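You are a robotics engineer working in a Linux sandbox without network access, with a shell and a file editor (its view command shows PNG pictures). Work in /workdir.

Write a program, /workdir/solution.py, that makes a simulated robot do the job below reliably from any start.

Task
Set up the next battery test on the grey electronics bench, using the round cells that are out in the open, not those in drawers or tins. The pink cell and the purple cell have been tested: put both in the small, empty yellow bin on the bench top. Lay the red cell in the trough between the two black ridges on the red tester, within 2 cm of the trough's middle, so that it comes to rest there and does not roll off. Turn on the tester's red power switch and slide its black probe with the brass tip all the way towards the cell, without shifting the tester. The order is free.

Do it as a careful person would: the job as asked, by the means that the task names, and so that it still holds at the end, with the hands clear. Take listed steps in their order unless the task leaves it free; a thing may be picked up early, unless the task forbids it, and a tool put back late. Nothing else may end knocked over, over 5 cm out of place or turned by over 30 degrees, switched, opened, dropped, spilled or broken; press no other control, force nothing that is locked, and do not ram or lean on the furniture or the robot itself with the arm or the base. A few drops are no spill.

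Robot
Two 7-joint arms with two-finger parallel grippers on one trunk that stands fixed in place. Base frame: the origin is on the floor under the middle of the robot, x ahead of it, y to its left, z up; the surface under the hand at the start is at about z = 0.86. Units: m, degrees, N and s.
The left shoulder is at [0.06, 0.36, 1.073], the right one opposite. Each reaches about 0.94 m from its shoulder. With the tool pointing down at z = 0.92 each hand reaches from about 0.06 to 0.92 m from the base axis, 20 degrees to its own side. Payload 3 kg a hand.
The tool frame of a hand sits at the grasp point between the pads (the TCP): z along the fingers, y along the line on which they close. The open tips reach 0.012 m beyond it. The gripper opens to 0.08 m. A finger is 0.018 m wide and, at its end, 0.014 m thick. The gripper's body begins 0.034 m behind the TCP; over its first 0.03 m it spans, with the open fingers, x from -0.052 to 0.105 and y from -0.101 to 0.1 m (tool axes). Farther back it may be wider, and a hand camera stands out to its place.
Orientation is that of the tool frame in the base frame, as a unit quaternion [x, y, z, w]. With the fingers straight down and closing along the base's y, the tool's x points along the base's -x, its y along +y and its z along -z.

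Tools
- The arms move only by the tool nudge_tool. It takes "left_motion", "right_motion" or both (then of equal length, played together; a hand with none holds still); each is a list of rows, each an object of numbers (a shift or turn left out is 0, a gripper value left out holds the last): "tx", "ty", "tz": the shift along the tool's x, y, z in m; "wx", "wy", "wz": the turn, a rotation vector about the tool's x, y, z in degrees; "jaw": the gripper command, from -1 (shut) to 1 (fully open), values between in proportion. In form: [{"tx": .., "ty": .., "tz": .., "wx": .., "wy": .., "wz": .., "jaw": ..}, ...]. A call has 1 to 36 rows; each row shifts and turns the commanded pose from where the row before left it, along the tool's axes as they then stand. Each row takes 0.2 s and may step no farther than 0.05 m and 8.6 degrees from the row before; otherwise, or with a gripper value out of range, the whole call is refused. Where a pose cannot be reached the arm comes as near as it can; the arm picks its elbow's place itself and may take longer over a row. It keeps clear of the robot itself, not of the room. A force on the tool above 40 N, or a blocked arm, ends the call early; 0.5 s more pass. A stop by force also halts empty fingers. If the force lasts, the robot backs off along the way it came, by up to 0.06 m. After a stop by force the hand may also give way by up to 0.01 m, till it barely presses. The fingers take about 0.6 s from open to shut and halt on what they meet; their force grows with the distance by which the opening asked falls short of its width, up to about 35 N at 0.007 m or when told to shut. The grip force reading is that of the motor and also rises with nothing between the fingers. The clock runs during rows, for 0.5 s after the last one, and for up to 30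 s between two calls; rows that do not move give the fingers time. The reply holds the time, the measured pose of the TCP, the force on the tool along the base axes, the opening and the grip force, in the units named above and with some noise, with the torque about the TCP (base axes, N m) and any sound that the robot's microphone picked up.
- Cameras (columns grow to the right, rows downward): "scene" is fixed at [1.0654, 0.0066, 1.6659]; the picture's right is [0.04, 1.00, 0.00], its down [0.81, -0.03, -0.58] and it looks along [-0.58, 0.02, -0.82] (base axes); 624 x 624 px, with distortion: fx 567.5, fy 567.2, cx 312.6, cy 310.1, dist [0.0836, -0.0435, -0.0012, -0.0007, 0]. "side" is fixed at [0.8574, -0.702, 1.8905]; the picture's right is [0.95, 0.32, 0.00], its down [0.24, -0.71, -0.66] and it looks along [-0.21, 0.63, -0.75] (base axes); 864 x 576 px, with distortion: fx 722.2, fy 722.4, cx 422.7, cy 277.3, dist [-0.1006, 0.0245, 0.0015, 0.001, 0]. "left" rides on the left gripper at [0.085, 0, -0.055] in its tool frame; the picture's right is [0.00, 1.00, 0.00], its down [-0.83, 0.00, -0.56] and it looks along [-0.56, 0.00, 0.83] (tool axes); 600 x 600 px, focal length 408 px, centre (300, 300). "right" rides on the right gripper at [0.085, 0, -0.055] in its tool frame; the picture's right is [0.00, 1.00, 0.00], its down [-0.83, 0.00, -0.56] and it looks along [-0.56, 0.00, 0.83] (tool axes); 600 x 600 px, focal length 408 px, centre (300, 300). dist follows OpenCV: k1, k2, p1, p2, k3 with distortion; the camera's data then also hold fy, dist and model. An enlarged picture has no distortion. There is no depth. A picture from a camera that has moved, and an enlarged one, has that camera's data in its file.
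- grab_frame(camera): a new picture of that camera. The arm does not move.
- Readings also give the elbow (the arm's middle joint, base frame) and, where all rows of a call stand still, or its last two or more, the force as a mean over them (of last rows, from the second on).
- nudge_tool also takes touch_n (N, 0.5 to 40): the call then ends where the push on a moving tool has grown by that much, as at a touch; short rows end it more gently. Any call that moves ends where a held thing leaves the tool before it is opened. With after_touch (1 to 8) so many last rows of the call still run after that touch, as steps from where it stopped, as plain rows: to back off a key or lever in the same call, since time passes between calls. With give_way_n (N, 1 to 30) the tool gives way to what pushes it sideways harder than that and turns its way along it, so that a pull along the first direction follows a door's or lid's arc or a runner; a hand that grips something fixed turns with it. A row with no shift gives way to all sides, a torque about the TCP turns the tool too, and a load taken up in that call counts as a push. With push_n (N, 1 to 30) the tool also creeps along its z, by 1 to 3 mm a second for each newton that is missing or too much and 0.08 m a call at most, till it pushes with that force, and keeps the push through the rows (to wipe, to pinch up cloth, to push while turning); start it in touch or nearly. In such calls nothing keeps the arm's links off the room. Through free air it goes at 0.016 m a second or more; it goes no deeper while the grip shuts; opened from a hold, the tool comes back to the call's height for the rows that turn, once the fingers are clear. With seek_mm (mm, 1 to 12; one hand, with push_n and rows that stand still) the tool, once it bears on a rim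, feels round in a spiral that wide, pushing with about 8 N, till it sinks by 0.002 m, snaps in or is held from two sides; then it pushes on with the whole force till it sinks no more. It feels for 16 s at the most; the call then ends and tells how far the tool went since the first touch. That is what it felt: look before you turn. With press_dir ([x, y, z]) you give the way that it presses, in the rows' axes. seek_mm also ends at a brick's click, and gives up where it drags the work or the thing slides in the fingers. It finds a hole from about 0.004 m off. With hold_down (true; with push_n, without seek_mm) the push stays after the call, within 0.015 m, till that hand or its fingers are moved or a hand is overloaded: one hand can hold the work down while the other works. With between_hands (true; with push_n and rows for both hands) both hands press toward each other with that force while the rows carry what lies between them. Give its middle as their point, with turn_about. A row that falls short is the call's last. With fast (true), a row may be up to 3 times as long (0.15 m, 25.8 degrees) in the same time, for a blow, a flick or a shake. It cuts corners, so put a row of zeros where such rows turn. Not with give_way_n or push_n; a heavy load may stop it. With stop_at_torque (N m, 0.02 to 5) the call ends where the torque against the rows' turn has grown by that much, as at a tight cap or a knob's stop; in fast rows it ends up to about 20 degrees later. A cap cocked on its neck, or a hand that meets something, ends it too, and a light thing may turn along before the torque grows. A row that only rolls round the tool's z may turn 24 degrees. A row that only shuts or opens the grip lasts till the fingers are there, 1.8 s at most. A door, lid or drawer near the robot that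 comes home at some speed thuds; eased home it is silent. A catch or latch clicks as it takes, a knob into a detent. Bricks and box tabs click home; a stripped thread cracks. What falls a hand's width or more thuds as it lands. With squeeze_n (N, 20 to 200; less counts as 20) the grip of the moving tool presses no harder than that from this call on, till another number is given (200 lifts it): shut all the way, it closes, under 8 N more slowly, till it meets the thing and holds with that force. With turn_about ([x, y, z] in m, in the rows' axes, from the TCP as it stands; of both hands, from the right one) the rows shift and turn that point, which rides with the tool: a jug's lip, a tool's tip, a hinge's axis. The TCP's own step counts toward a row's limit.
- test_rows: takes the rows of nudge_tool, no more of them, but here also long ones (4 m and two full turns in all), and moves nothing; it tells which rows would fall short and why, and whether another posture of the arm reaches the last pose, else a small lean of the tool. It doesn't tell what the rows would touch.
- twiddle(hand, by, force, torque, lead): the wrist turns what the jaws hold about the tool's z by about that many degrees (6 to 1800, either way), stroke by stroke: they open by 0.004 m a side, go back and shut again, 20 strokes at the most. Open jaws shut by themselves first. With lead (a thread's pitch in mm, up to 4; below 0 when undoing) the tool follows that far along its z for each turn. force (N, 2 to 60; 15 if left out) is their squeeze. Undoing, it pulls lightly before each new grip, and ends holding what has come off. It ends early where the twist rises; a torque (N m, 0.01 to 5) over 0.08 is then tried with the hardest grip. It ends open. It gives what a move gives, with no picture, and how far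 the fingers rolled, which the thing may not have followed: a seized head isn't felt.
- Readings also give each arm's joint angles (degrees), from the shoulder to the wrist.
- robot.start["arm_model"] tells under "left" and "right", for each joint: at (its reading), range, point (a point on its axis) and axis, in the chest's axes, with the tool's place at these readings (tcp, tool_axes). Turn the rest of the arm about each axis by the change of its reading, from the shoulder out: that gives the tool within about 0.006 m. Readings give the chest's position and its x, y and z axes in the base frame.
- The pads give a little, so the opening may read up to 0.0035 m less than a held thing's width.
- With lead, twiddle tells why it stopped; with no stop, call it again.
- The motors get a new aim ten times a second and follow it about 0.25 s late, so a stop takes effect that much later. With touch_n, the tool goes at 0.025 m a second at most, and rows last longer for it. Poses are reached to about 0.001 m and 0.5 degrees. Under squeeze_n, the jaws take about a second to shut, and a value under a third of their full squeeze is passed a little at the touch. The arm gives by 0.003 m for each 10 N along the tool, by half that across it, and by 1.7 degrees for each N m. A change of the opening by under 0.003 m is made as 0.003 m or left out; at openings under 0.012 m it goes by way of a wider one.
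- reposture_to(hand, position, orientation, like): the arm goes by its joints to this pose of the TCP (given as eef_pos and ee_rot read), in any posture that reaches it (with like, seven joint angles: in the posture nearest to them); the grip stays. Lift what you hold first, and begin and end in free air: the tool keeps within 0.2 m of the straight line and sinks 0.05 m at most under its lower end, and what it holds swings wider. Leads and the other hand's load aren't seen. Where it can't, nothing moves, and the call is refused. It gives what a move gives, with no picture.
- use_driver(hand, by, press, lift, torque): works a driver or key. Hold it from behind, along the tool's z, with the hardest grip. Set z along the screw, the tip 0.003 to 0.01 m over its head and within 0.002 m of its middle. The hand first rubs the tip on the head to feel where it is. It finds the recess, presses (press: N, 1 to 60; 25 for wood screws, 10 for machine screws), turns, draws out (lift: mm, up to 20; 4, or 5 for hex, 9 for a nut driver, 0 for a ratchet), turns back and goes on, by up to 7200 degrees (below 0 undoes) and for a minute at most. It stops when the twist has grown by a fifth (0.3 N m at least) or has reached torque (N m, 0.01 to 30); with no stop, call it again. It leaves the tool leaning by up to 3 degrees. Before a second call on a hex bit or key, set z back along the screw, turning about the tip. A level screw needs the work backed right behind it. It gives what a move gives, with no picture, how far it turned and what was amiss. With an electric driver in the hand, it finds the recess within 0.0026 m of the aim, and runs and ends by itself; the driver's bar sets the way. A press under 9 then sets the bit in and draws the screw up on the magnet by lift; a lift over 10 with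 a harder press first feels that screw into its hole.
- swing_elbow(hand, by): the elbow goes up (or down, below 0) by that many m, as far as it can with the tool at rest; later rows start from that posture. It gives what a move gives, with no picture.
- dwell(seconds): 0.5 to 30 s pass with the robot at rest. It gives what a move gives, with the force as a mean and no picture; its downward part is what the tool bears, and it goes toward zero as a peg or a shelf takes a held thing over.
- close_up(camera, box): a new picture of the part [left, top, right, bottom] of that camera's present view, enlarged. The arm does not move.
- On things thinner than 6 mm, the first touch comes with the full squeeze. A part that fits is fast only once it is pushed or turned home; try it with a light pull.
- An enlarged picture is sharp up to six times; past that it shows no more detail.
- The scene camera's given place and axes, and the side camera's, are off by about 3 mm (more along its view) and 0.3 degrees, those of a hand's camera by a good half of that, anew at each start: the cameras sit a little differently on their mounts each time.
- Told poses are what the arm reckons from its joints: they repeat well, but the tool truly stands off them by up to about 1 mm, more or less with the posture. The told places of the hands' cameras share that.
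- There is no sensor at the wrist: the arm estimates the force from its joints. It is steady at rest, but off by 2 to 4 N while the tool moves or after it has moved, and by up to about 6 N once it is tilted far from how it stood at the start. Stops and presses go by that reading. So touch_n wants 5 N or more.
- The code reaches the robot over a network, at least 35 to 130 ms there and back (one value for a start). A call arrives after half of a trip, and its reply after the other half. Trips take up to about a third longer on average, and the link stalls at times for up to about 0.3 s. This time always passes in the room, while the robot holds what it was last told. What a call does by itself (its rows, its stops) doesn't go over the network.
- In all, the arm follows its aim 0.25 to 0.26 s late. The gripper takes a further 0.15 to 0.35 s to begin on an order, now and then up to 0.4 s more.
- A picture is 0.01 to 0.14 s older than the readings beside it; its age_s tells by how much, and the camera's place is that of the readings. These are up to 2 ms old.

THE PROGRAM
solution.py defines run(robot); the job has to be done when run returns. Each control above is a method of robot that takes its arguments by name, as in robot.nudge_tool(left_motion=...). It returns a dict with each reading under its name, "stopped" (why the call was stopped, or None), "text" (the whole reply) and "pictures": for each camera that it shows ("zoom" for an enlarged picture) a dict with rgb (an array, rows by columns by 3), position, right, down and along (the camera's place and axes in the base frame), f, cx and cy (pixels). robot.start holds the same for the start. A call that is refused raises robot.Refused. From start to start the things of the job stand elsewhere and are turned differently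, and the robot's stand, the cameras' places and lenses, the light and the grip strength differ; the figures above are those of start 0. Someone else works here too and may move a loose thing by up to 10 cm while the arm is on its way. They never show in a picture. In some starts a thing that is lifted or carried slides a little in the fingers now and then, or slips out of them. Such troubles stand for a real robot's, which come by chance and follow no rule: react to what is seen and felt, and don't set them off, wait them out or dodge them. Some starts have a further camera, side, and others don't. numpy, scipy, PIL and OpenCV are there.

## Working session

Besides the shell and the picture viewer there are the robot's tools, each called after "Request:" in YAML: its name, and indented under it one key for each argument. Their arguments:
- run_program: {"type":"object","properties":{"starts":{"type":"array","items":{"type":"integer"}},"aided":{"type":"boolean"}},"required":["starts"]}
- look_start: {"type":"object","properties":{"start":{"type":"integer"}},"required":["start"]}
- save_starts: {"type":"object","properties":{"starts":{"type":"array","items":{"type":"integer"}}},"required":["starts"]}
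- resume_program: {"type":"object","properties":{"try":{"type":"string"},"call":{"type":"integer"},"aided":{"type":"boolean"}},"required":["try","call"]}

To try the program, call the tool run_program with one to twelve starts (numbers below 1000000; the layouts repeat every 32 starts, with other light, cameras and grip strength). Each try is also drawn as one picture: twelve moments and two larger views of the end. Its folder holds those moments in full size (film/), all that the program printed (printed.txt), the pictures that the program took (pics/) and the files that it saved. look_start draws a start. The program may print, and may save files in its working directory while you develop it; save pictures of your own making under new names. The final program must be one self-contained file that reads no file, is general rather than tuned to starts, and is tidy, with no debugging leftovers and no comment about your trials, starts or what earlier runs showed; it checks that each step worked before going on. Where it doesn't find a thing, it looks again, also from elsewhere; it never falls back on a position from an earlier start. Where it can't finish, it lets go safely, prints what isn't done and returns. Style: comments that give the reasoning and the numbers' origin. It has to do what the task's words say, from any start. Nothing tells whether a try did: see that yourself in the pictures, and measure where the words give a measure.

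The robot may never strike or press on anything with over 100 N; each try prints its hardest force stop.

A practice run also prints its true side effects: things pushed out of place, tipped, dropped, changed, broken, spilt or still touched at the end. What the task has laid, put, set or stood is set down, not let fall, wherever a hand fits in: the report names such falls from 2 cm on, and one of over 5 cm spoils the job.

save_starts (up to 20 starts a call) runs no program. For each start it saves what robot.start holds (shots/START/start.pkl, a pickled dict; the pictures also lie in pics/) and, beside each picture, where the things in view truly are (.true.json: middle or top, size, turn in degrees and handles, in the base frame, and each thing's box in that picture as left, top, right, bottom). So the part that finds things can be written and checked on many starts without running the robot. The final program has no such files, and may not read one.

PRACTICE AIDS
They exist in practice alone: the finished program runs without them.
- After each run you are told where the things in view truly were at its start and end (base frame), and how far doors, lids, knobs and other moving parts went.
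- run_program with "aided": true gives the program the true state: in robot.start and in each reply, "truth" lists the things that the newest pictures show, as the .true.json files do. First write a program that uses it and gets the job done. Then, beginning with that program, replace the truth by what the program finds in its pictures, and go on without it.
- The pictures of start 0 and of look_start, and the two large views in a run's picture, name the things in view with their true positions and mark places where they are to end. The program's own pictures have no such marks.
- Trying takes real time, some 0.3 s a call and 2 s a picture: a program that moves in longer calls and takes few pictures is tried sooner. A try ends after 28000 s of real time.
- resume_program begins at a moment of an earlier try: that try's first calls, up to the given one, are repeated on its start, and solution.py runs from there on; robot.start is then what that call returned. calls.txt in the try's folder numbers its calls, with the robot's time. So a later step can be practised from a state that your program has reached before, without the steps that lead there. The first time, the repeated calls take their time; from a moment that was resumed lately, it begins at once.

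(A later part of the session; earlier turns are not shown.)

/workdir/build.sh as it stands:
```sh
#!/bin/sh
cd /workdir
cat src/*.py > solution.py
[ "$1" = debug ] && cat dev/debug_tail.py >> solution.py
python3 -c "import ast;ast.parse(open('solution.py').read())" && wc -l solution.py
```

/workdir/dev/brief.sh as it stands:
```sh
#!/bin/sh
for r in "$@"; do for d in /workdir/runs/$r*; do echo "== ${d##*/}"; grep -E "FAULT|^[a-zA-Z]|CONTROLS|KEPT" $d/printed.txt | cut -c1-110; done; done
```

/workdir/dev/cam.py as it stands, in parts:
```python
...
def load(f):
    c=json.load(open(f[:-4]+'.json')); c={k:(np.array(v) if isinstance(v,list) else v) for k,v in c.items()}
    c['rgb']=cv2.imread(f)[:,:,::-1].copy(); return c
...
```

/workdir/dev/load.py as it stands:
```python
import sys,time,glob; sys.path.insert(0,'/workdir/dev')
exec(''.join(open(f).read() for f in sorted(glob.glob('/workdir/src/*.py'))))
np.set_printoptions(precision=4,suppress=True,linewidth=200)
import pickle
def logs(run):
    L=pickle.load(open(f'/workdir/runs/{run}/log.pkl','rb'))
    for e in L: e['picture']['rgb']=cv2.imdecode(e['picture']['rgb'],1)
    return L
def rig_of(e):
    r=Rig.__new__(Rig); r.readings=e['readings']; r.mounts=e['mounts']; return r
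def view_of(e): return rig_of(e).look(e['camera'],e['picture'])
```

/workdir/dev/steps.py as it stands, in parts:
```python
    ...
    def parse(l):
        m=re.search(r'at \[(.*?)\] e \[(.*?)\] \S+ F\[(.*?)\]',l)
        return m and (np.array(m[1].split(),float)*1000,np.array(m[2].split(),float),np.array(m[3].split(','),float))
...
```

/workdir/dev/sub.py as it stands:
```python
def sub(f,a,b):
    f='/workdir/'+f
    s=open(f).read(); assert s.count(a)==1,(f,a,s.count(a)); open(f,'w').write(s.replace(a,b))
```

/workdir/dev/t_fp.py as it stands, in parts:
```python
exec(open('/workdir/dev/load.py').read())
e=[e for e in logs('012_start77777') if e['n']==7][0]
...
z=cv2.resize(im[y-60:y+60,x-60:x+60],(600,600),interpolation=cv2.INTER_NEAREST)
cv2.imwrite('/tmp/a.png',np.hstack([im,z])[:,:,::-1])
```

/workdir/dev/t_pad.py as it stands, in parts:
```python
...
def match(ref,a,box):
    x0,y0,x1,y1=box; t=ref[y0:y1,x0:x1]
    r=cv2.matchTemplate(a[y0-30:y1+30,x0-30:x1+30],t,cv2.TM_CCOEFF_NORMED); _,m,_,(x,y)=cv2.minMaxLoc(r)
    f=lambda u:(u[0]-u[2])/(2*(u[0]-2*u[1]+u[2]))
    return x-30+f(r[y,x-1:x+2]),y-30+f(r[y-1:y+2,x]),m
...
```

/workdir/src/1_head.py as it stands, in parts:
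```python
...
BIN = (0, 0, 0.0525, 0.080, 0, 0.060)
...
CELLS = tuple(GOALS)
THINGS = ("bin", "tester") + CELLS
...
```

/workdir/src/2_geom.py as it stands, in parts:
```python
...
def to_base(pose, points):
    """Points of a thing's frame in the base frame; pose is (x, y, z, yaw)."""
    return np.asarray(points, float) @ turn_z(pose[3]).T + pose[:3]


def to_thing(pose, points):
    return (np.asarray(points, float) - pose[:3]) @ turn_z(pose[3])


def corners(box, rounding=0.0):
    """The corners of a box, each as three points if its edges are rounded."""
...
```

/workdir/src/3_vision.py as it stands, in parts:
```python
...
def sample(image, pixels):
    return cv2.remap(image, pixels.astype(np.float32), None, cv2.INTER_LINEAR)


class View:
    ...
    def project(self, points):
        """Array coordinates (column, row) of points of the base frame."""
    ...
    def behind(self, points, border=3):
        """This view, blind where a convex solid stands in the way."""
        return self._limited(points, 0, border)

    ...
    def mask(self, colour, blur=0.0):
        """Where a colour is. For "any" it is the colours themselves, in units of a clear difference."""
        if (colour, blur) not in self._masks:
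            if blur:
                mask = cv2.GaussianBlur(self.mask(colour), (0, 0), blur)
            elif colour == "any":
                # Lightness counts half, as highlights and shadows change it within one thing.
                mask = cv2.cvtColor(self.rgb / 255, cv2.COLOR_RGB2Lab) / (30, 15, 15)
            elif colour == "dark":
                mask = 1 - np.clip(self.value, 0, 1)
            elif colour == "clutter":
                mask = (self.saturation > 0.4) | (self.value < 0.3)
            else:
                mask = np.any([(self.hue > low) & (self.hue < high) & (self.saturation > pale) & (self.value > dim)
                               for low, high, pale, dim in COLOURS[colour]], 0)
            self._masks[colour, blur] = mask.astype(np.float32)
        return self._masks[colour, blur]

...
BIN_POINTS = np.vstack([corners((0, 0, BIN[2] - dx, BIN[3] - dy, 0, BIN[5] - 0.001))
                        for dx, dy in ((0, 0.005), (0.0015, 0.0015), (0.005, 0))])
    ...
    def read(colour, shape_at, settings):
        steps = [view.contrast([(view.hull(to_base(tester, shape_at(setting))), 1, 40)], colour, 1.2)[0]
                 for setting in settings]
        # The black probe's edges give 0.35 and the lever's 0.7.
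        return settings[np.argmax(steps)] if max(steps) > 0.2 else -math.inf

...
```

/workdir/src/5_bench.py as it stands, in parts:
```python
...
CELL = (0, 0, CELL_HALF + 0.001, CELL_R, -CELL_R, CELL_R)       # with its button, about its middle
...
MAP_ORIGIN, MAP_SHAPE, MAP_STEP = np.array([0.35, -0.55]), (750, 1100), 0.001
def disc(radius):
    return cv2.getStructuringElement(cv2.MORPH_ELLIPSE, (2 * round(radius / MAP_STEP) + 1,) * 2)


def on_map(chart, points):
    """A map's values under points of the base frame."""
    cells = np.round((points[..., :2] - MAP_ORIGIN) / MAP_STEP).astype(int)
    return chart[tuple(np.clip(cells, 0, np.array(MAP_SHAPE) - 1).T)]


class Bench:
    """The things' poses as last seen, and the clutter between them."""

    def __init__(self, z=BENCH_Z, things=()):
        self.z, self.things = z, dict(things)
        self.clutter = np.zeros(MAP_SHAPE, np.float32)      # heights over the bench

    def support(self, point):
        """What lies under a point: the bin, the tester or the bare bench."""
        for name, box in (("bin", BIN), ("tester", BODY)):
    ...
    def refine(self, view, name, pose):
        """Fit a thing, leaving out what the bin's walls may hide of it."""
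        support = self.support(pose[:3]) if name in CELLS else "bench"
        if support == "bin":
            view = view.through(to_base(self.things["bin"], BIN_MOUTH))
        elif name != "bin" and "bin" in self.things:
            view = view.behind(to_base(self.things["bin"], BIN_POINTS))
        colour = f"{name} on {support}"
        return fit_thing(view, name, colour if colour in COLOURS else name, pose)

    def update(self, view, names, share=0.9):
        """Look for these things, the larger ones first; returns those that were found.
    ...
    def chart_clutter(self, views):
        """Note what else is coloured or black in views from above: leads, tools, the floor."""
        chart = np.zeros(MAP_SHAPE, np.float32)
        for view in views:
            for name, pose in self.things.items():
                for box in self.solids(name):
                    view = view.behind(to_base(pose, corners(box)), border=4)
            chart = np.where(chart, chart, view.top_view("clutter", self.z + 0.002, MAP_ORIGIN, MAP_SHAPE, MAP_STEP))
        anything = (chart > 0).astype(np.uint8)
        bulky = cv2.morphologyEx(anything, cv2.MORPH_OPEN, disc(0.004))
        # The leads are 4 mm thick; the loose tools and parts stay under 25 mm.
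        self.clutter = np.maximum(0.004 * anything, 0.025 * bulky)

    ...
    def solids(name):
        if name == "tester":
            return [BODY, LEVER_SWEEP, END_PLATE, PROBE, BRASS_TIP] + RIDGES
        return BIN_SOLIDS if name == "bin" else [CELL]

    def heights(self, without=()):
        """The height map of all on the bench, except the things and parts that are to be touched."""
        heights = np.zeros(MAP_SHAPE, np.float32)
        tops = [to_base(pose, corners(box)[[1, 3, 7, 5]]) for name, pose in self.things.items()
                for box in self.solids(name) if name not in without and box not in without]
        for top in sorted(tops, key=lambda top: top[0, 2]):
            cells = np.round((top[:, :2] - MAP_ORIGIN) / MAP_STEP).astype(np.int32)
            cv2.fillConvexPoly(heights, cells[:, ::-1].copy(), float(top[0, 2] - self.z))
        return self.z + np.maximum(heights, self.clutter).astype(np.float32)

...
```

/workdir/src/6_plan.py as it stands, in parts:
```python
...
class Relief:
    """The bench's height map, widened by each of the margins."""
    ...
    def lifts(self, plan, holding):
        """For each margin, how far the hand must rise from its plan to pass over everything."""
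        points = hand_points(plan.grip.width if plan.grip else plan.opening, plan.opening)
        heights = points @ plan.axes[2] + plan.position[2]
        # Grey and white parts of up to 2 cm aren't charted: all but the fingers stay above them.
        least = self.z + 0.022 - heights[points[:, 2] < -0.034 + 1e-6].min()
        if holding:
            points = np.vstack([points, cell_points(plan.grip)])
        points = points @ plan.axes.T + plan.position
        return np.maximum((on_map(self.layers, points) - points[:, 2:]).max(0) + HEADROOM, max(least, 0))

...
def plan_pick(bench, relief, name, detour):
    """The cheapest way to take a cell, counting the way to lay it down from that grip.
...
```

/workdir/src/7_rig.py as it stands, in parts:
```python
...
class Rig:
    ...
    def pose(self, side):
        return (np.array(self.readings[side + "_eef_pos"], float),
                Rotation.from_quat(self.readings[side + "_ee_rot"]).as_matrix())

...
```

```bash
cd /workdir && grep -n -E "^\s+red |LOWER|FAULT|stopped" runs/015_start3/printed.txt | cut -c1-175 | sed -n '8,40p' | awk 'NR<4 || /LOWER|stopped in|FAULT/ || prev!=$3 {print} {prev=$3}' | head -24; cat > dev/t_show.py <<'EOF'
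exec(open('/workdir/dev/load.py').read())
L=logs(sys.argv[1]); ns=[int(a) for a in sys.argv[2:]]
if not ns: print([(e['n'],e['why'].split('/')[1:4:2]) for e in L if 'survey' not in e['why']]); sys.exit()
tiles=[]
for n in ns:
    e=min(L,key=lambda e:abs(e['n']-n)); im=e['picture']['rgb'].copy(); cv2.putText(im,f"{e['n']} {e['why'][:40]}",(2,14),0,0.5,(255,255,0),1); tiles.append(cv2.resize(im,(500,500)))
cv2.imwrite('/tmp/a.png',np.hstack(tiles)[:,:,::-1])
EOF
python3 dev/t_show.py 015_start3
```

```text
58:  LOWER right [0.5551 0.1232 0.874 ] z [-0. -0. -1.] x [ 0.98 -0.22  0.  ] op 0.036 grip [ 0. -0.  5.] lean 0 w 0.018 posture [   0.604 -122.916]
62:  FAULT purple let fall at row 2 of 7 
65:  RAISE the right hand was stopped on its way: the thing has left the tool
66:move cell purple: the right hand was stopped on its way: the thing has left the tool
71:     red [0.5545 0.0412 0.869 ] 90 q0.90 s1.00 err [-1.5  2.2  0. ] 0.2d
94:     red [0.5557 0.0404 0.869 ] 90 q0.86 s1.00 err [-0.3  1.4  0. ] -0.2d
96:  LOWER right [0.5557 0.0404 0.8775] z [-0.  0. -1.] x [-0. -1.  0.] op 0.036 grip [ 0.  -0.   8.5] lean 0 w 0.018 posture [  0.549 -50.843]
100:  FAULT red let fall at row 4 of 10 
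103:  RAISE the right hand was stopped on its way: the thing has left the tool
104:move cell red: the right hand was stopped on its way: the thing has left the tool
109:     red [0.7365 0.0005 0.869 ] 88 q0.88 s1.00 err [-1.5  1.5  0. ] 1.0d
135:  LOWER right [0.637  0.1298 0.874 ] z [-0. -0. -1.] x [ 0.98 -0.22  0.  ] op 0.036 grip [-8. -0.  5.] lean 0 w 0.018 posture [   0.669 -127.193]
144:  LOWER right [ 0.5471 -0.0772  0.8875] z [-0.  0. -1.] x [ 1.   -0.01 -0.  ] op 0.027 grip [-7.9138  0.      3.9346] lean -0 w 0.018 posture [   0.476 -149.193]
153:     red [0.736  0.0003 0.869 ] 88 q0.88 s1.00 err [-2.   1.3  0. ] 0.9d
181:     red [0.7364 0.0006 0.869 ] 88 q0.88 s1.00 err [-1.6  1.6  0. ] 0.7d
200:  LOWER right [0.7314 0.0008 0.874 ] z [-0.  0. -1.] x [ 1.   -0.04 -0.  ] op 0.078 grip [5. 0. 5.] lean 0 w 0.065 posture [   0.674 -149.479]
208:  LOWER right [0.6462 0.12   0.8773] z [-0.  0. -1.] x [ 1. -0. -0.] op 0.074 grip [3.7849 0.     6.7611] lean 0 w 0.065 posture [   0.67  -140.689]
218:     red [0.6534 0.1233 0.869 ] 89 q0.89 s1.00 err [-1.6  3.3  0. ] -0.1d
240:     red [0.6537 0.1226 0.869 ] 89 q0.90 s1.00 err [-1.3  2.6  0. ] 0.0d
262:     red [0.6548 0.1226 0.869 ] 89 q0.85 s1.00 err [-0.2  2.6  0. ] 0.3d
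264:  LOWER right [0.6548 0.1226 0.8775] z [-0.  0. -1.] x [-0.01 -1.    0.  ] op 0.036 grip [ 0.  -0.   8.5] lean 0 w 0.018 posture [  0.678 -50.239]
265:  #196 t376 r 17r {'touch_n': 8} at [0.6548 0.1226 0.8775] e [-0.2  0.7  6.5] 0.4d F[0.7, 0.7, 2.9] op 0.0357 j7 -40.4 stopped in row 16 (right hand): the force on the too
266:  RAISE the hand didn't get down: stopped in row 16 (right hand): the force on the tool changed by as much as was asked; the commanded pose now lies on the row's line, as 
267:move cell red: the hand didn't get down: stopped in row 16 (right hand): the force on the tool changed by as much as was asked; the commanded pose now lies on the row's li
[(3, ['look_down', 'attempt']), (9, ['approach']), (35, ['approach']), (64, ['approach']), (94, ['approach']), (100, ['approach']), (144, ['approach']), (150, ['approach']), (194, ['approach']), (244, ['approach']), (289, ['approach'])]
```

```bash
cd /workdir && sed -n '204,213p;265p' runs/015_start3/printed.txt | cut -c1-150; grep -A1 -E "LOWER left" runs/015_start3/printed.txt | tail -5 | cut -c1-150; python3 dev/t_show.py 015_start3 105 194 244
```

```text
  #149 t291 r 6r  at [0.645 0.12  0.953] e [ 1.1 -0.4  0.4] 0.1d F[0.9, -0.7, 0.6] op 0.0642 j7 -131.6 
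  #150 picture right look/approach/place real 383s
     in hand [3.8 0.  6.8] lean 0.0 true [4.9 0.6 6.4] was [5. 0. 5.] 0.0 
  #151 t293 r 2r  at [0.6462 0.12   0.953 ] e [ 0.7 -0.8  0.1] 0.2d F[0.6, -0.9, 0.5] op 0.0642 j7 -131.7 
  LOWER right [0.6462 0.12   0.8773] z [-0.  0. -1.] x [ 1. -0. -0.] op 0.074 grip [3.7849 0.     6.7611] lean 0 w 0.065 posture [   0.67  -140.689]
  #152 t297 r 17r {'touch_n': 8} at [0.6462 0.12   0.8773] e [ 1.  -0.4  0.9] 0.2d F[1.2, 0.8, 3.1] op 0.0642 j7 -130.7 
  #153 t298 r 1r  at [0.6462 0.12   0.8773] e [ 1.  -0.3  1.1] 0.2d F[1.3, 0.8, 3.6] op 0.0745 j7 -130.7 
  #154 t299 r 2r  at [0.6462 0.12   0.8893] e [ 1.1 -0.3  1.2] 0.2d F[1.1, 0.8, 0.3] op 0.0745 j7 -130.8 
  #155 t301 r 5r  at [0.6462 0.12   0.953 ] e [ 0.9 -1.   1. ] 0.1d F[0.9, -0.7, 0.2] op 0.0745 j7 -131.7 
  #156 t303 r 9r  at [ 0.5963 -0.0466  1.1668] e [ 0.4 -1.3  1.3] 0.2d F[1.4, 0.7, 0.9] op 0.0802 j7 -111.3 
  #196 t376 r 17r {'touch_n': 8} at [0.6548 0.1226 0.8775] e [-0.2  0.7  6.5] 0.4d F[0.7, 0.7, 2.9] op 0.0357 j7 -40.4 stopped in row 16 (right hand):
  LOWER left [0.655  0.131  0.8746] z [-0.   -0.26 -0.97] x [ 0.01  0.97 -0.26] op 0.036 grip [-7.5166 -0.      7.8572] lean -15 w 0.018 posture [  0.
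  #246 t479 l 19r {'touch_n': 8} at [0.655  0.131  0.8746] e [ 0.8 -0.8  9.4] 0.4d F[1.9, -0.3, 2.4] op 0.0357 j7 -86.0 stopped in row 18 (left hand):
--
  LOWER left [0.6555 0.1204 0.8784] z [ 0.    0.17 -0.98] x [0.02 0.98 0.17] op 0.036 grip [-0.7702  0.      9.3682] lean 10 w 0.018 posture [  0.568 
  #291 t571 l 18r {'touch_n': 8} at [0.6555 0.1204 0.8784] e [-0.2 -0.7  7.3] 0.2d F[0.3, 0.4, 7.8] op 0.0357 j7 -57.3 stopped in row 17 (left hand): 
```

View /tmp/a.png

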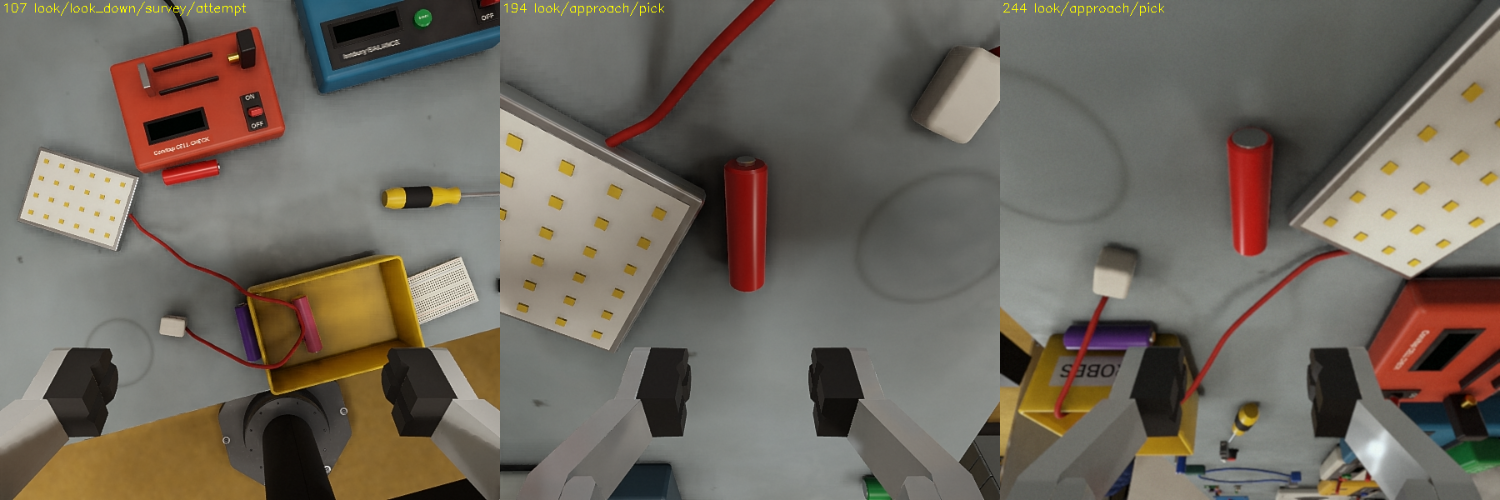

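```bash
cd /workdir && python3 - <<'EOF'
exec(open('dev/sub.py').read())
sub('src/3_vision.py','''                mask = (self.saturation > 0.4) | (self.value < 0.3)
''','''                # The bench's own sheen changes slowly; a white part is a third brighter than the bench around it.
                around = cv2.morphologyEx(self.value, cv2.MORPH_OPEN, np.ones((121, 121)))
                mask = (self.saturation > 0.4) | (self.value < 0.3) | (self.value > np.maximum(1.3 * around, 1.2))
''')
sub('src/5_bench.py','''        elif name != "bin" and "bin" in self.things:
            view = view.behind(to_base(self.things["bin"], BIN_POINTS))
''','''        elif name != "bin" and "bin" in self.things:
            # The bin hides nothing that is outside the same wall as the camera.
            thing, camera = to_thing(self.things["bin"], [pose[:3], view.origin])[:, :2]
            if not np.any((abs(thing) > BIN[2:4]) & (camera * np.sign(thing) > BIN[2:4])):
                view = view.behind(to_base(self.things["bin"], BIN_POINTS))
''')
sub('src/5_bench.py','''        """Note what else is coloured or black in views from above: leads, tools, the floor."""''','''        """Note what else is coloured, black or white in views from above: leads, tools, the floor."""''')
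sub('src/5_bench.py','''        # The leads are 4 mm thick; the loose tools and parts stay under 25 mm.
''','''        # A lead that vanishes beside a cell runs on under its flank, where the pads would catch it.
        for name in set(CELLS) & set(self.things):
            near = np.zeros_like(anything)
            paint(near, to_base(self.things[name], corners(CELL)), 1)
            spots = np.argwhere(anything & cv2.dilate(near, disc(0.012)))
            if len(spots) > 20:
                paint(anything, MAP_ORIGIN + MAP_STEP * spots, 1)
        # The leads are 4 mm thick; the loose tools and parts stay under 25 mm.
''')
sub('src/5_bench.py','''        tops = [to_base(pose, corners(box)[[1, 3, 7, 5]]) for name, pose in self.things.items()
                for box in self.solids(name) if name not in without and box not in without]
        for top in sorted(tops, key=lambda top: top[0, 2]):
            cells = np.round((top[:, :2] - MAP_ORIGIN) / MAP_STEP).astype(np.int32)
            cv2.fillConvexPoly(heights, cells[:, ::-1].copy(), float(top[0, 2] - self.z))
''','''        boxes = [to_base(pose, corners(box)) for name, pose in self.things.items()
                 for box in self.solids(name) if name not in without and box not in without]
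        for box in sorted(boxes, key=lambda box: box[:, 2].max()):
            paint(heights, box, box[:, 2].max() - self.z)
''')
sub('src/5_bench.py','''class Bench:
''','''def paint(chart, points, value):
    """Fill the convex hull of points of the base frame on a map."""
    cells = np.round((points[:, :2] - MAP_ORIGIN) / MAP_STEP).astype(np.int32)
    cv2.fillConvexPoly(chart, cv2.convexHull(cells[:, ::-1].copy()), float(value))


class Bench:
''')
EOF
cat > dev/t_clut.py <<'EOF'
exec(open('/workdir/dev/load.py').read())
def surveys(run):
    L=logs(run); groups=[]; prev=False
    for e in L:
        s='survey' in e['why'] and not e['held']
        if s and not prev: groups.append([])
        if s: groups[-1].append(e)
        prev=s
    return groups
tiles=[]
for a in sys.argv[1:]:
    run,k=a.split(':'); g=surveys(run)[int(k)]
    b=Bench(0.86,g[0]['things']); views=[view_of(e) for e in g]; missing=set(THINGS)
    for v in views: missing-=b.update(v,missing)
    for m in missing: b.things.pop(m,None)
    b.chart_clutter(views); h=b.heights()-0.86
    im=np.zeros(MAP_SHAPE+(3,),np.uint8); im[:]=70; im[h>0.003]=(255,60,60); im[h>0.017]=(60,200,60); im[h>0.024]=(200,200,200); im[h>0.029]=(80,80,200)
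    im=np.ascontiguousarray(im[100:620,330:850]); cv2.putText(im,f"{a} {missing or ''}",(2,14),0,0.55,(255,255,0),1); tiles.append(cv2.resize(im,(390,390),interpolation=cv2.INTER_AREA))
while len(tiles)%4: tiles.append(tiles[0]*0)
cv2.imwrite('/tmp/a.png',np.vstack([np.hstack(tiles[i:i+4]) for i in range(0,len(tiles),4)])[:,:,::-1])
EOF
python3 dev/t_clut.py 015_start3:2 015_start3:3 015_start12:0 012_start5007:0 012_start38:0 012_start139:0 010_start1000:0 009_start4:0
```

```text
(no output)
```

View /tmp/a.png

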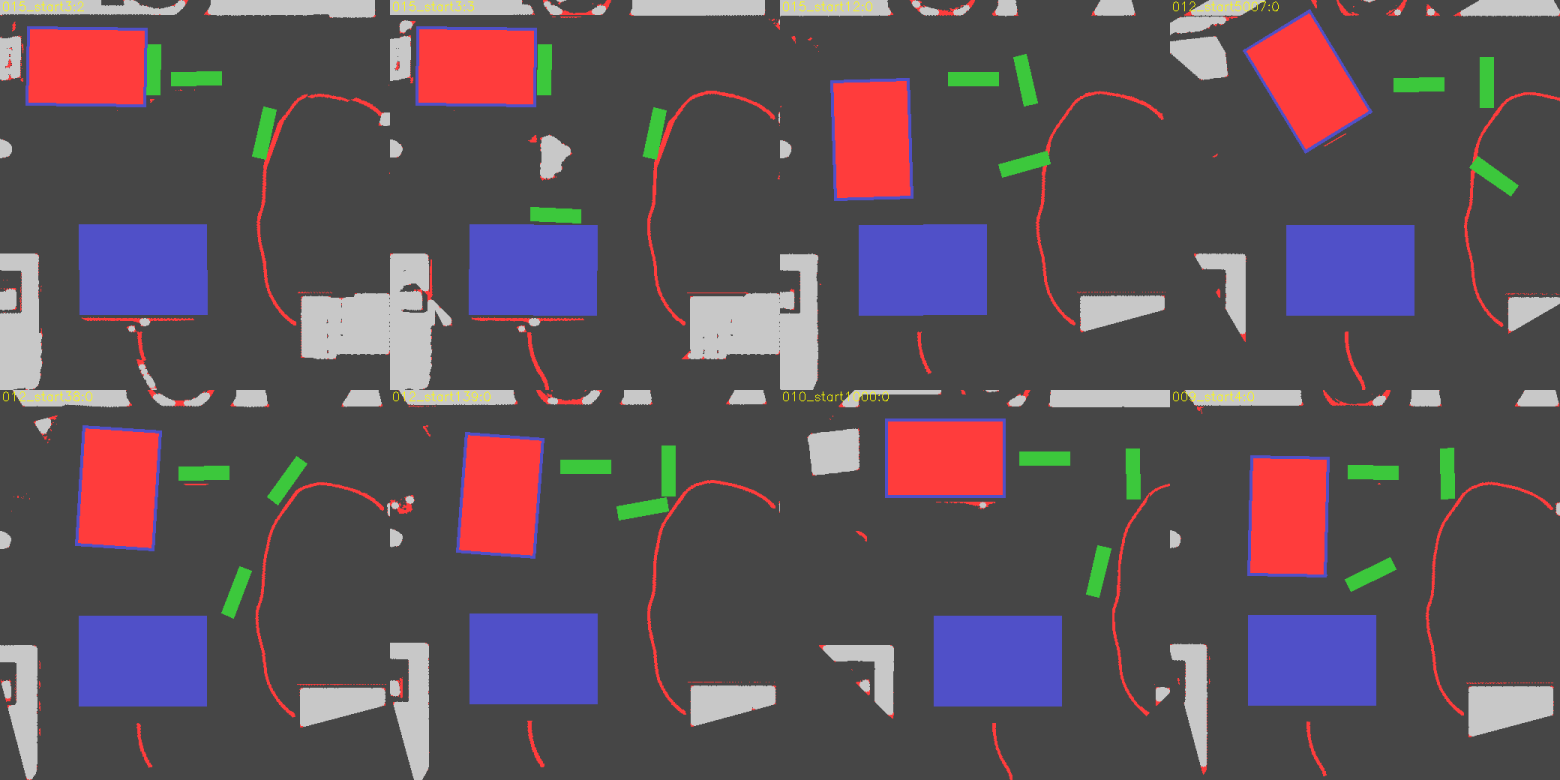

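```bash
cd /workdir && cat > dev/t_white.py <<'EOF'
exec(open('/workdir/dev/load.py').read())
runs=[r.split('/')[-1] for r in sorted(glob.glob('/workdir/runs/009*')+glob.glob('/workdir/runs/01[0-2,4]*'))]+['015_start0','015_start12','015_start5']
rows=[]
for run in runs[int(sys.argv[1])::2]:
    for e in logs(run):
        if 'survey' not in e['why'] or e['held'] or not {'tester','bin'}<=set(e['things']): continue
        v=view_of(e); b=Bench(0.86,e['things']); b.update(v,THINGS); T=b.things['tester']
        for name,pose in b.things.items():
            for box in b.solids(name): v=v.behind(to_base(pose,corners(box)),border=4)
        around=cv2.morphologyEx(v.value,cv2.MORPH_OPEN,np.ones((121,121)))
        def grab(x0,x1,y0,y1):
            P=np.array([(x,y,0.002) for x in np.arange(x0,x1,0.003) for y in np.arange(y0,y1,0.003)]); px=v.project(to_base(T,P))[None]
            ok=(sample(v.clear,px)[0]>0.99)&(sample(v.saturation,px)[0]<0.25)
            return sample(v.value,px)[0][ok],(sample(v.value,px)/sample(around,px))[0][ok]
        bv,br=grab(-0.30,-0.065,-0.08,0.28); pv,pr=grab(0.05,0.085,0.23,0.29)
        if len(bv)>100: rows.append((run,e['n'],np.sort(bv)[-10],np.sort(br)[-10],np.sort(bv)[9],*( (np.median(pv),np.median(pr)) if len(pv)>40 else (np.nan,np.nan))))
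pickle.dump(rows,open(f'/tmp/w{sys.argv[1]}.pkl','wb'))
EOF
(python3 dev/t_white.py 0 & python3 dev/t_white.py 1; wait); python3 -c "
import pickle,numpy as np
R=sum((pickle.load(open(f'/tmp/w{i}.pkl','rb')) for i in (0,1)),[]); A=np.array([r[2:] for r in R],float); print(len(R))
for i,n in enumerate(('bench max v','bench max ratio','bench min v','panel v','panel ratio')): print(n,np.nanpercentile(A[:,i],(0,1,10,50,90,99,100)).round(2))
print(sorted(R,key=lambda r:-r[2])[:3])"
```

```text
217
bench max v [1.06 1.07 1.11 1.15 1.2  1.25 1.27]
bench max ratio [1.36 1.39 1.58 2.65 4.85 5.56 5.71]
bench min v [0.25 0.27 0.32 0.43 0.71 0.8  0.82]
panel v [1.4  1.41 1.43 1.53 1.6  1.65 1.66]
panel ratio [1.2  1.21 2.2  2.52 2.66 2.78 2.78]
[('012_start77777', 23, np.float32(1.2747871), np.float32(3.924721), np.float32(0.32360297), np.float32(1.6626048), np.float32(2.4412692)), ('012_start77777', 38, np.float32(1.2519339), np.float32(3.4763064), np.float32(0.5550509), np.float32(1.6252854), np.float32(2.7792988)), ('009_start2', 82, np.float32(1.2496939), np.float32(5.3077946), np.float32(0.36435926), nan, nan)]/workdir/dev/t_white.py:14: RuntimeWarning: invalid value encountered in divide
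  return sample(v.value,px)[0][ok],(sample(v.value,px)/sample(around,px))[0][ok]
/workdir/dev/t_white.py:14: RuntimeWarning: invalid value encountered in divide
  return sample(v.value,px)[0][ok],(sample(v.value,px)/sample(around,px))[0][ok]
```

```bash
cd /workdir && python3 - <<'EOF'
exec(open('dev/sub.py').read())
sub('src/3_vision.py','''                # The bench's own sheen changes slowly; a white part is a third brighter than the bench around it.
                around = cv2.morphologyEx(self.value, cv2.MORPH_OPEN, np.ones((121, 121)))
                mask = (self.saturation > 0.4) | (self.value < 0.3) | (self.value > np.maximum(1.3 * around, 1.2))
''','''                # Between shadow and sheen the bench has 0.25 to 1.3 times its mean grey; white has 1.4 or more.
                mask = (self.saturation > 0.4) | (self.value < 0.22) | (self.value > 1.35)
''')
sub('src/6_plan.py','''        # Grey and white parts of up to 2 cm aren't charted''','''        # Grey parts of up to 2 cm aren't charted''')
EOF
cat > dev/t_clut2.py <<'EOF'
exec(open('/workdir/dev/load.py').read())
runs=[r.split('/')[-1] for r in sorted(glob.glob('/workdir/runs/009*')+glob.glob('/workdir/runs/01[0-2]*'))]
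for run in runs[int(sys.argv[1])::2]:
    L=logs(run); k=[i for i,e in enumerate(L) if 'pick' in e['why']][0]
    g=[e for e in L[:k] if 'survey' in e['why']]
    b=Bench(0.86,g[0]['things']); views=[view_of(e) for e in g]; missing=set(THINGS)
    for v in views: missing-=b.update(v,missing)
    b.chart_clutter(views); s=''
    T=b.things['tester']; P=to_base(T,np.array([(x,y,0) for x in np.arange(-0.30,-0.062,0.001) for y in np.arange(-0.08,0.24,0.001)]))
    for n in CELLS:
        p=plan_pick(b,Relief(b,[n]),n,lambda p:0)
        s+=f" {n[:2]}:"+(f"x{p.grip.centre[0]*1000:.0f} z{p.grip.centre[2]*1000:.1f} w{p.grip.width*1000:.0f}" if p else 'NONE')
        c=b.things.pop(n)
    print(run[4:],'bulky',int((on_map(b.clutter,P)>0.01).sum()),s,missing or '')
EOF
(python3 dev/t_clut2.py 0 >/tmp/o0 & python3 dev/t_clut2.py 1 > /tmp/o1; wait); cat /tmp/o0 /tmp/o1; grep -B3 -A3 "RAISE the bin" runs/015_start0/printed.txt | cut -c1-120
```

```text
start10 bulky 0  pi:x0 z5.0 w18 pu:x0 z5.0 w18 re:x-8 z5.0 w18 
start2 bulky 0  pi:x0 z8.5 w18 pu:x0 z5.0 w18 re:x-8 z5.0 w18 
start6 bulky 0  pi:x0 z8.5 w18 pu:x0 z8.5 w18 re:x0 z5.3 w18 
start8 bulky 0  pi:x-0 z8.5 w18 pu:x0 z5.5 w18 re:x0 z5.3 w18 
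start1000 bulky 0  pi:x-0 z8.5 w18 pu:x0 z5.0 w18 re:x0 z5.3 w18 
start14 bulky 0  pi:x8 z5.0 w18 pu:x0 z5.0 w18 re:x0 z5.0 w18 
start16 bulky 0  pi:x8 z6.8 w18 pu:x0 z5.5 w18 re:x0 z5.0 w18 
start41 bulky 0  pi:x0 z5.0 w18 pu:x0 z5.0 w18 re:x0 z5.3 w18 
start1 bulky 0  pi:x8 z5.5 w18 pu:x0 z5.5 w18 re:x0 z5.0 w18 
start18 bulky 0  pi:x-0 z5.0 w18 pu:x-0 z5.0 w18 re:x-8 z5.0 w18 
start106 bulky 0  pi:x0 z5.0 w18 pu:x0 z5.0 w18 re:x0 z5.0 w18 
start270 bulky 0  pi:x8 z5.0 w18 pu:x0 z5.0 w18 re:x0 z5.0 w18 
start38 bulky 0  pi:x0 z8.5 w18 pu:x0 z8.5 w18 re:x0 z5.8 w18 
start70 bulky 0  pi:x0 z8.5 w18 pu:x0 z8.5 w18 re:x0 z5.8 w18 
start11 bulky 0  pi:x8 z5.0 w18 pu:x0 z5.5 w18 re:x0 z5.3 w18 
start4 bulky 0  pi:x-8 z6.4 w18 pu:x0 z5.5 w18 re:x0 z5.0 w18 
start7 bulky 0  pi:x0 z5.0 w18 pu:x-0 z8.5 w18 re:x0 z5.0 w18 
start9 bulky 0  pi:x0 z5.0 w18 pu:x0 z5.0 w18 re:x0 z5.3 w18 
start13 bulky 0  pi:x0 z8.5 w18 pu:x-0 z5.0 w18 re:x0 z5.0 w18 
start15 bulky 0  pi:x-8 z5.0 w18 pu:x0 z5.0 w18 re:x0 z5.3 w18 
start19 bulky 0  pi:x0 z5.0 w18 pu:x-8 z5.0 w18 re:x0 z5.0 w18 
start9 bulky 0  pi:x0 z5.0 w18 pu:x0 z5.0 w18 re:x0 z5.3 w18 
start13 bulky 0  pi:x-0 z8.5 w18 pu:x0 z5.0 w18 re:x0 z5.0 w18 
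start9 bulky 0  pi:x0 z5.0 w18 pu:x0 z5.0 w18 re:x0 z5.3 w18 
start139 bulky 0  pi:x8 z5.0 w18 pu:x-0 z5.5 w18 re:x0 z5.8 w18 
start35 bulky 0  pi:x0 z8.5 w18 pu:x0 z5.0 w18 re:x0 z5.8 w18 
start5007 bulky 0  pi:x-8 z5.0 w18 pu:x0 z5.0 w18 re:x0 z5.3 w18 
start77777 bulky 0  pi:x-15 z9.9 w18 pu:x-8 z5.0 w18 re:x0 z5.0 w18 
  #60 picture right look/approach/place real 185s
     in hand [0.7 0.  4.1] lean -0.6 true [-1.1 -0.1  5.6] was [ 0. -0.  5.] 0.0 
     confirm bin q0.55 s0.82 d [ 0.5 12.1] err [-0.1 -0.5] -0.5d
  RAISE the bin isn't where it was
move cell purple: the bin isn't where it was
  #61 t143 r 9r  at [0.4901 0.0651 1.1668] e [-0.1  0.6  0.3] 0.5d F[-0.4, 2.1, 1.4] op 0.0173 j7 -61.6 
  #62 picture right look/look_down/survey/attempt real 193s
```

```bash
cd /workdir && grep -A2 "FAULT red" runs/015_start3/printed.txt | cut -c1-100; head -3 runs/015_start3/calls.txt | cut -c1-120; sed -n '68,73p' runs/015_start3/calls.txt | cut -c1-120
cat > dev/resume_tail.py <<'EOF'


_run1 = run
def run(robot):
    class R:
        Refused, nudge_tool, grab_frame = robot.Refused, staticmethod(robot.nudge_tool), staticmethod(robot.grab_frame)
    start = dict(robot.nudge_tool(left_motion=[{"jaw": 1}], right_motion=[{"jaw": 1}]))
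    start["pictures"] = {c: robot.grab_frame(camera=c)["pictures"][c] for c in ("scene", "left", "right")}
    R.start = start
    _run1(R)
EOF
./build.sh debug && cat dev/resume_tail.py >> solution.py
```

```text
  FAULT red let fall at row 4 of 10 
  #69 t141 r 8r  at [ 0.8307 -0.0264  0.96  ] e [-30.1   7.6   1.5] 2.7d F[1.3, -0.1, 1.3] op 0.0319
  #70 t142 r 1r  at [ 0.8307 -0.0264  0.96  ] e [-30.1   7.9   1.3] 2.6d F[1.9, -1.1, 1.0] op 0.0 j7
1 4.2 s nudge_tool
2 9.4 s nudge_tool
3 9.5 s grab_frame
68 138.7 s nudge_tool
69 140.9 s nudge_tool
70 142.1 s nudge_tool
71 144.7 s nudge_tool
72 144.8 s grab_frame
73 148.2 s nudge_tool
1397 solution.py
```

Request:
resume_program:
  try: "015_start3"
  call: 71
  aided: true

```text
start 3: the program ran to its end; ended at 401 s after 136 calls; force stops 0; side effects: none; picture: runs/016_start3/film.png
truly, at the start (base frame, m): lithium cell middle [0.697, 0.101, 0.869], turned 152.0 degrees; bin top [0.54, -0.1, 0.864], turned -180.0 degrees; lithium cell middle [0.557, 0.123, 0.869], turned -13.0 degrees; lithium cell middle [0.556, 0.039, 0.869], turned -90.0 degrees; tester trough top [0.835, -0.027, 0.89], turned -90.0 degrees; cell tester power switch middle [0.773, -0.085, 0.903], turned to -0.0 degrees (shut 0.0, open 50.0); cell tester probe middle [0.835, -0.091, 0.908], slid to 0.0 (shut 0.0, open 0.02); memory chip middle [0.514, -0.333, 0.864], turned -102.0 degrees; breadboard middle [0.532, -0.235, 0.864], turned -83.0 degrees; screwdriver middle [0.632, -0.289, 0.871], turned -103.0 degrees; servo middle [0.603, -0.424, 0.874], turned -86.0 degrees; memory chip middle [0.514, -0.417, 0.864], turned -80.0 degrees; parts bin middle [0.54, -0.1, 0.89], turned -180.0 degrees; potentiometer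 middle [0.513, -0.479, 0.871], turned -78.0 degrees; control knob middle [0.611, -0.482, 0.868], turned -77.0 degrees; pack charger power switch middle [0.815, -0.345, 0.914], turned to -0.0 degrees (shut 0.0, open 50.0)
truly, at the end (base frame, m): lithium cell middle [0.54, -0.071, 0.873], turned 179.0 degrees; bin top [0.54, -0.106, 0.864], turned 179.0 degrees; lithium cell middle [0.545, -0.099, 0.883], turned -91.0 degrees; lithium cell middle [0.833, -0.02, 0.899], turned -90.0 degrees; tester trough top [0.835, -0.027, 0.89], turned -90.0 degrees; cell tester power switch middle [0.783, -0.085, 0.903], turned to 50.0 degrees (shut 0.0, open 50.0); cell tester probe middle [0.835, -0.072, 0.908], slid to 0.019 (shut 0.0, open 0.02); capacitor middle [0.512, -0.54, 0.875], turned -80.0 degrees; lithium cell middle [0.52, 0.48, 0.869], turned -180.0 degrees; potentiometer middle [0.513, -0.479, 0.871], turned -78.0 degrees; memory chip middle [0.514, -0.417, 0.864], turned -80.0 degrees; lithium cell middle [0.52, 0.4, 0.869], turned -180.0 degrees; block battery middle [0.52, -0.65, 0.868], turned -180.0 degrees; control knob middle [0.611, -0.482, 0.868], turned -77.0 degrees; servo middle [0.603, -0.424, 0.874], turned -86.0 degrees; fan jack middle [0.61, 0.6, 0.87], turned -90.0 degrees
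truly, parts that move: cell tester power switch turns from 0 (shut) to 50 (open) degrees: -0 at the start, -0 to 50 on the way, 50 at the end; cell tester probe slides from 0 (shut) to 20 (open) mm: 0 at the start, 0 to 19.1 on the way, 19 at the end; pack charger power switch turns from 0 (shut) to 50 (open) degrees: -0 at the start, -0 to -0 on the way, -0 at the end; pack charger start button slides from 0 (shut) to 3 (open) mm: -0 at the start, -0 to -0 on the way, -0 at the end; bench power supply voltage dial turns from 0 (shut) to 240 (open) degrees: 0 at the start, 0 to 0 on the way, 0 at the end; bench power supply power switch turns from 0 (shut) to 50 (open) degrees: -0 at the start, -0 to -0 on the way, -0 at the end; pack charger current dial turns from 0 (shut) to 180 (open) degrees: 0 at the start, 0 to 0 on the way, 0 at the end
                                                                                                                                                                                                                                                                                                                                                                                                                                                                                                                                                                                                                                                                                                                                                                                                                                                                                                                                                                                                                                                                                                                                                                                                                                                                                                                                                                                                                                                                                                                                                                                                      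                                                                                                                                                                                                                                                                                                                                                                                                                                                                                                                                                                                                                                                                                                                                                                                                                                                                                                                                                                           calls 132 real 457
```

```bash
cd /workdir && dev/brief.sh 016; grep -h LOWER runs/016*/printed.txt | cut -c1-140
```

```text
== 016_start3
move cell purple: the purple cell isn't where it was
     CONTROLS -24 deg 0.00 mm
     CONTROLS 25 deg 19.00 mm
The test is set up.
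  LOWER right [0.6287 0.1318 0.8775] z [-0. -0. -1.] x [ 0.97 -0.23 -0.  ] op 0.036 grip [ 0.  -0.   8.5] lean 0 w 0.018 posture [   0.664 -
  LOWER right [ 0.541  -0.0781  0.8879] z [ 0.02 -0.   -1.  ] x [ 1.   -0.02  0.02] op 0.027 grip [-1.2075  0.      8.2487] lean 1 w 0.018 p
  LOWER right [0.7311 0.0008 0.874 ] z [-0.  0. -1.] x [ 1.   -0.04 -0.  ] op 0.078 grip [ 5. -0.  5.] lean 0 w 0.065 posture [   0.674 -149
  LOWER right [0.6427 0.08   0.8775] z [-0.  0. -1.] x [ 1. -0. -0.] op 0.074 grip [7.3285 0.     4.422 ] lean 0 w 0.065 posture [   0.642 -
  LOWER right [ 0.5439 -0.0091  0.8748] z [-0.01 -0.34 -0.94] x [-0.01 -0.94  0.34] op 0.078 grip [4.0286 0.     7.6688] lean 0 w 0.065 post
  LOWER right [ 0.5416 -0.1061  0.9005] z [ 0.    0.12 -0.99] x [-1.    0.01 -0.  ] op 0.074 grip [3.0109 0.     9.1905] lean 0 w 0.065 post
  LOWER right [0.6554 0.0819 0.8746] z [ 0.    0.26 -0.97] x [-0.02 -0.97 -0.26] op 0.036 grip [0.2108 0.     5.7867] lean -15 w 0.018 postu
  LOWER right [ 0.8327 -0.0266  0.9148] z [ 0.27  0.26 -0.93] x [ 0.07 -0.97 -0.25] op 0.027 grip [0.6053 0.     4.8156] lean -15 w 0.018 po
  LOWER left [ 0.8211 -0.0041  0.9192] z [ 0.41 -0.47 -0.78] x [ 0.22  0.88 -0.41] op 0.030 None posture [  0.654 -81.415]
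  LOWER right [ 0.7439 -0.0886  0.9163] z [-0.    0.34 -0.94] x [ 0.   -0.94 -0.34] op 0.000 None posture [  0.626 -73.63 ]
  LOWER right [ 0.8333 -0.1151  0.9193] z [ 0.2   0.34 -0.92] x [ 0.07 -0.94 -0.33] op 0.000 None posture [  0.669 -80.359]
```

```bash
cd /workdir && ./build.sh && awk 'length>116 {print FILENAME":"FNR": "length}' src/*.py; python3 - <<'EOF'
import ast,re,collections
s=open('/workdir/solution.py').read(); t=ast.parse(s)
names=collections.Counter(re.findall(r'[A-Za-z_]\w*',s))
defs=set()
for n in ast.walk(t):
    if isinstance(n,(ast.FunctionDef,ast.ClassDef)): defs.add(n.name)
    if isinstance(n,ast.Name) and isinstance(n.ctx,ast.Store): defs.add(n.id)
    if isinstance(n,ast.Attribute) and isinstance(n.ctx,ast.Store): defs.add(n.attr)
    if isinstance(n,ast.alias): defs.add(n.asname or n.name)
print([d for d in defs if names[d]<2])
for f in ast.walk(t):
    if isinstance(f,ast.FunctionDef):
        loads={n.id for n in ast.walk(f) if isinstance(n,ast.Name) and isinstance(n.ctx,ast.Load)}
        st={n.id for n in ast.walk(f) if isinstance(n,ast.Name) and isinstance(n.ctx,ast.Store)}|{a.arg for a in f.args.args}
        if st-loads-{'_','self'}: print(f.name,st-loads-{'_','self'})
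EOF
grep -n -i -E "\bstart [0-9]|trial|earlier run|debug|practice" solution.py
```

```text
1277 solution.py
src/3_vision.py:249: 120
src/3_vision.py:251: 118
src/5_bench.py:122: 117
src/6_plan.py:50: 120
src/6_plan.py:158: 120
src/8_job.py:273: 121
['run']
```

```bash
cd /workdir && python3 - <<'EOF'
import re,glob,math,numpy as np
A=[]
for run in sorted(glob.glob('runs/009*')+glob.glob('runs/01*')):
    t=None
    for l in open(run+'/printed.txt'):
        m=re.match(r'\s+(tester|red) \[\s*(\S+)\s+(\S+)\s+([\d.]+)\s*\] (\S+) q(\S+) s(\S+)',l)
        if m and m[1]=='tester': t=(float(m[2]),float(m[3]),math.radians(float(m[5])))
        if m and m[1]=='red' and float(m[4])>0.89:
            dx,dy=float(m[2])-t[0],float(m[3])-t[1]; c,s=math.cos(t[2]),math.sin(t[2])
            A.append(((c*dx+s*dy-0.025)*1000,(-s*dx+c*dy-0.003)*1000,(float(m[5])-math.degrees(t[2]))%180-90,float(m[6])))
A=np.array(A); print(len(A)); print(np.percentile(A,(0,5,50,95,100),axis=0).round(2))
EOF
grep -h -A1 -E " l 6r | l 5r " runs/012_start35/printed.txt | tail -4 | cut -c1-140
```

```text
172
[[-3.1  -4.4  -5.    0.78]
 [-2.9  -2.69 -4.    0.81]
 [-0.17  6.57  0.    0.86]
 [ 2.5   8.04  1.    0.88]
 [ 2.7   8.7   4.    0.89]]
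  #29 t66 l 9r  at [ 0.5383 -0.1289  0.953 ] e [1.3 0.3 0.3] 0.3d F[1.1, 0.7, 0.3] op 0.0173 j7 49.8 
--
  #75 t162 l 5r  at [ 0.8218 -0.0055  0.9792] e [ -6.   -3.1 -24.1] 0.3d F[2.9, 0.5, 1.0] op 0.0298 j7 -88.6 
  #76 t164 l 2r  at [ 0.8158 -0.0086  0.9649] e [ 0.2  0.2 -0.1] 0.0d F[2.4, -0.5, 1.1] op 0.0298 j7 -88.2 
```

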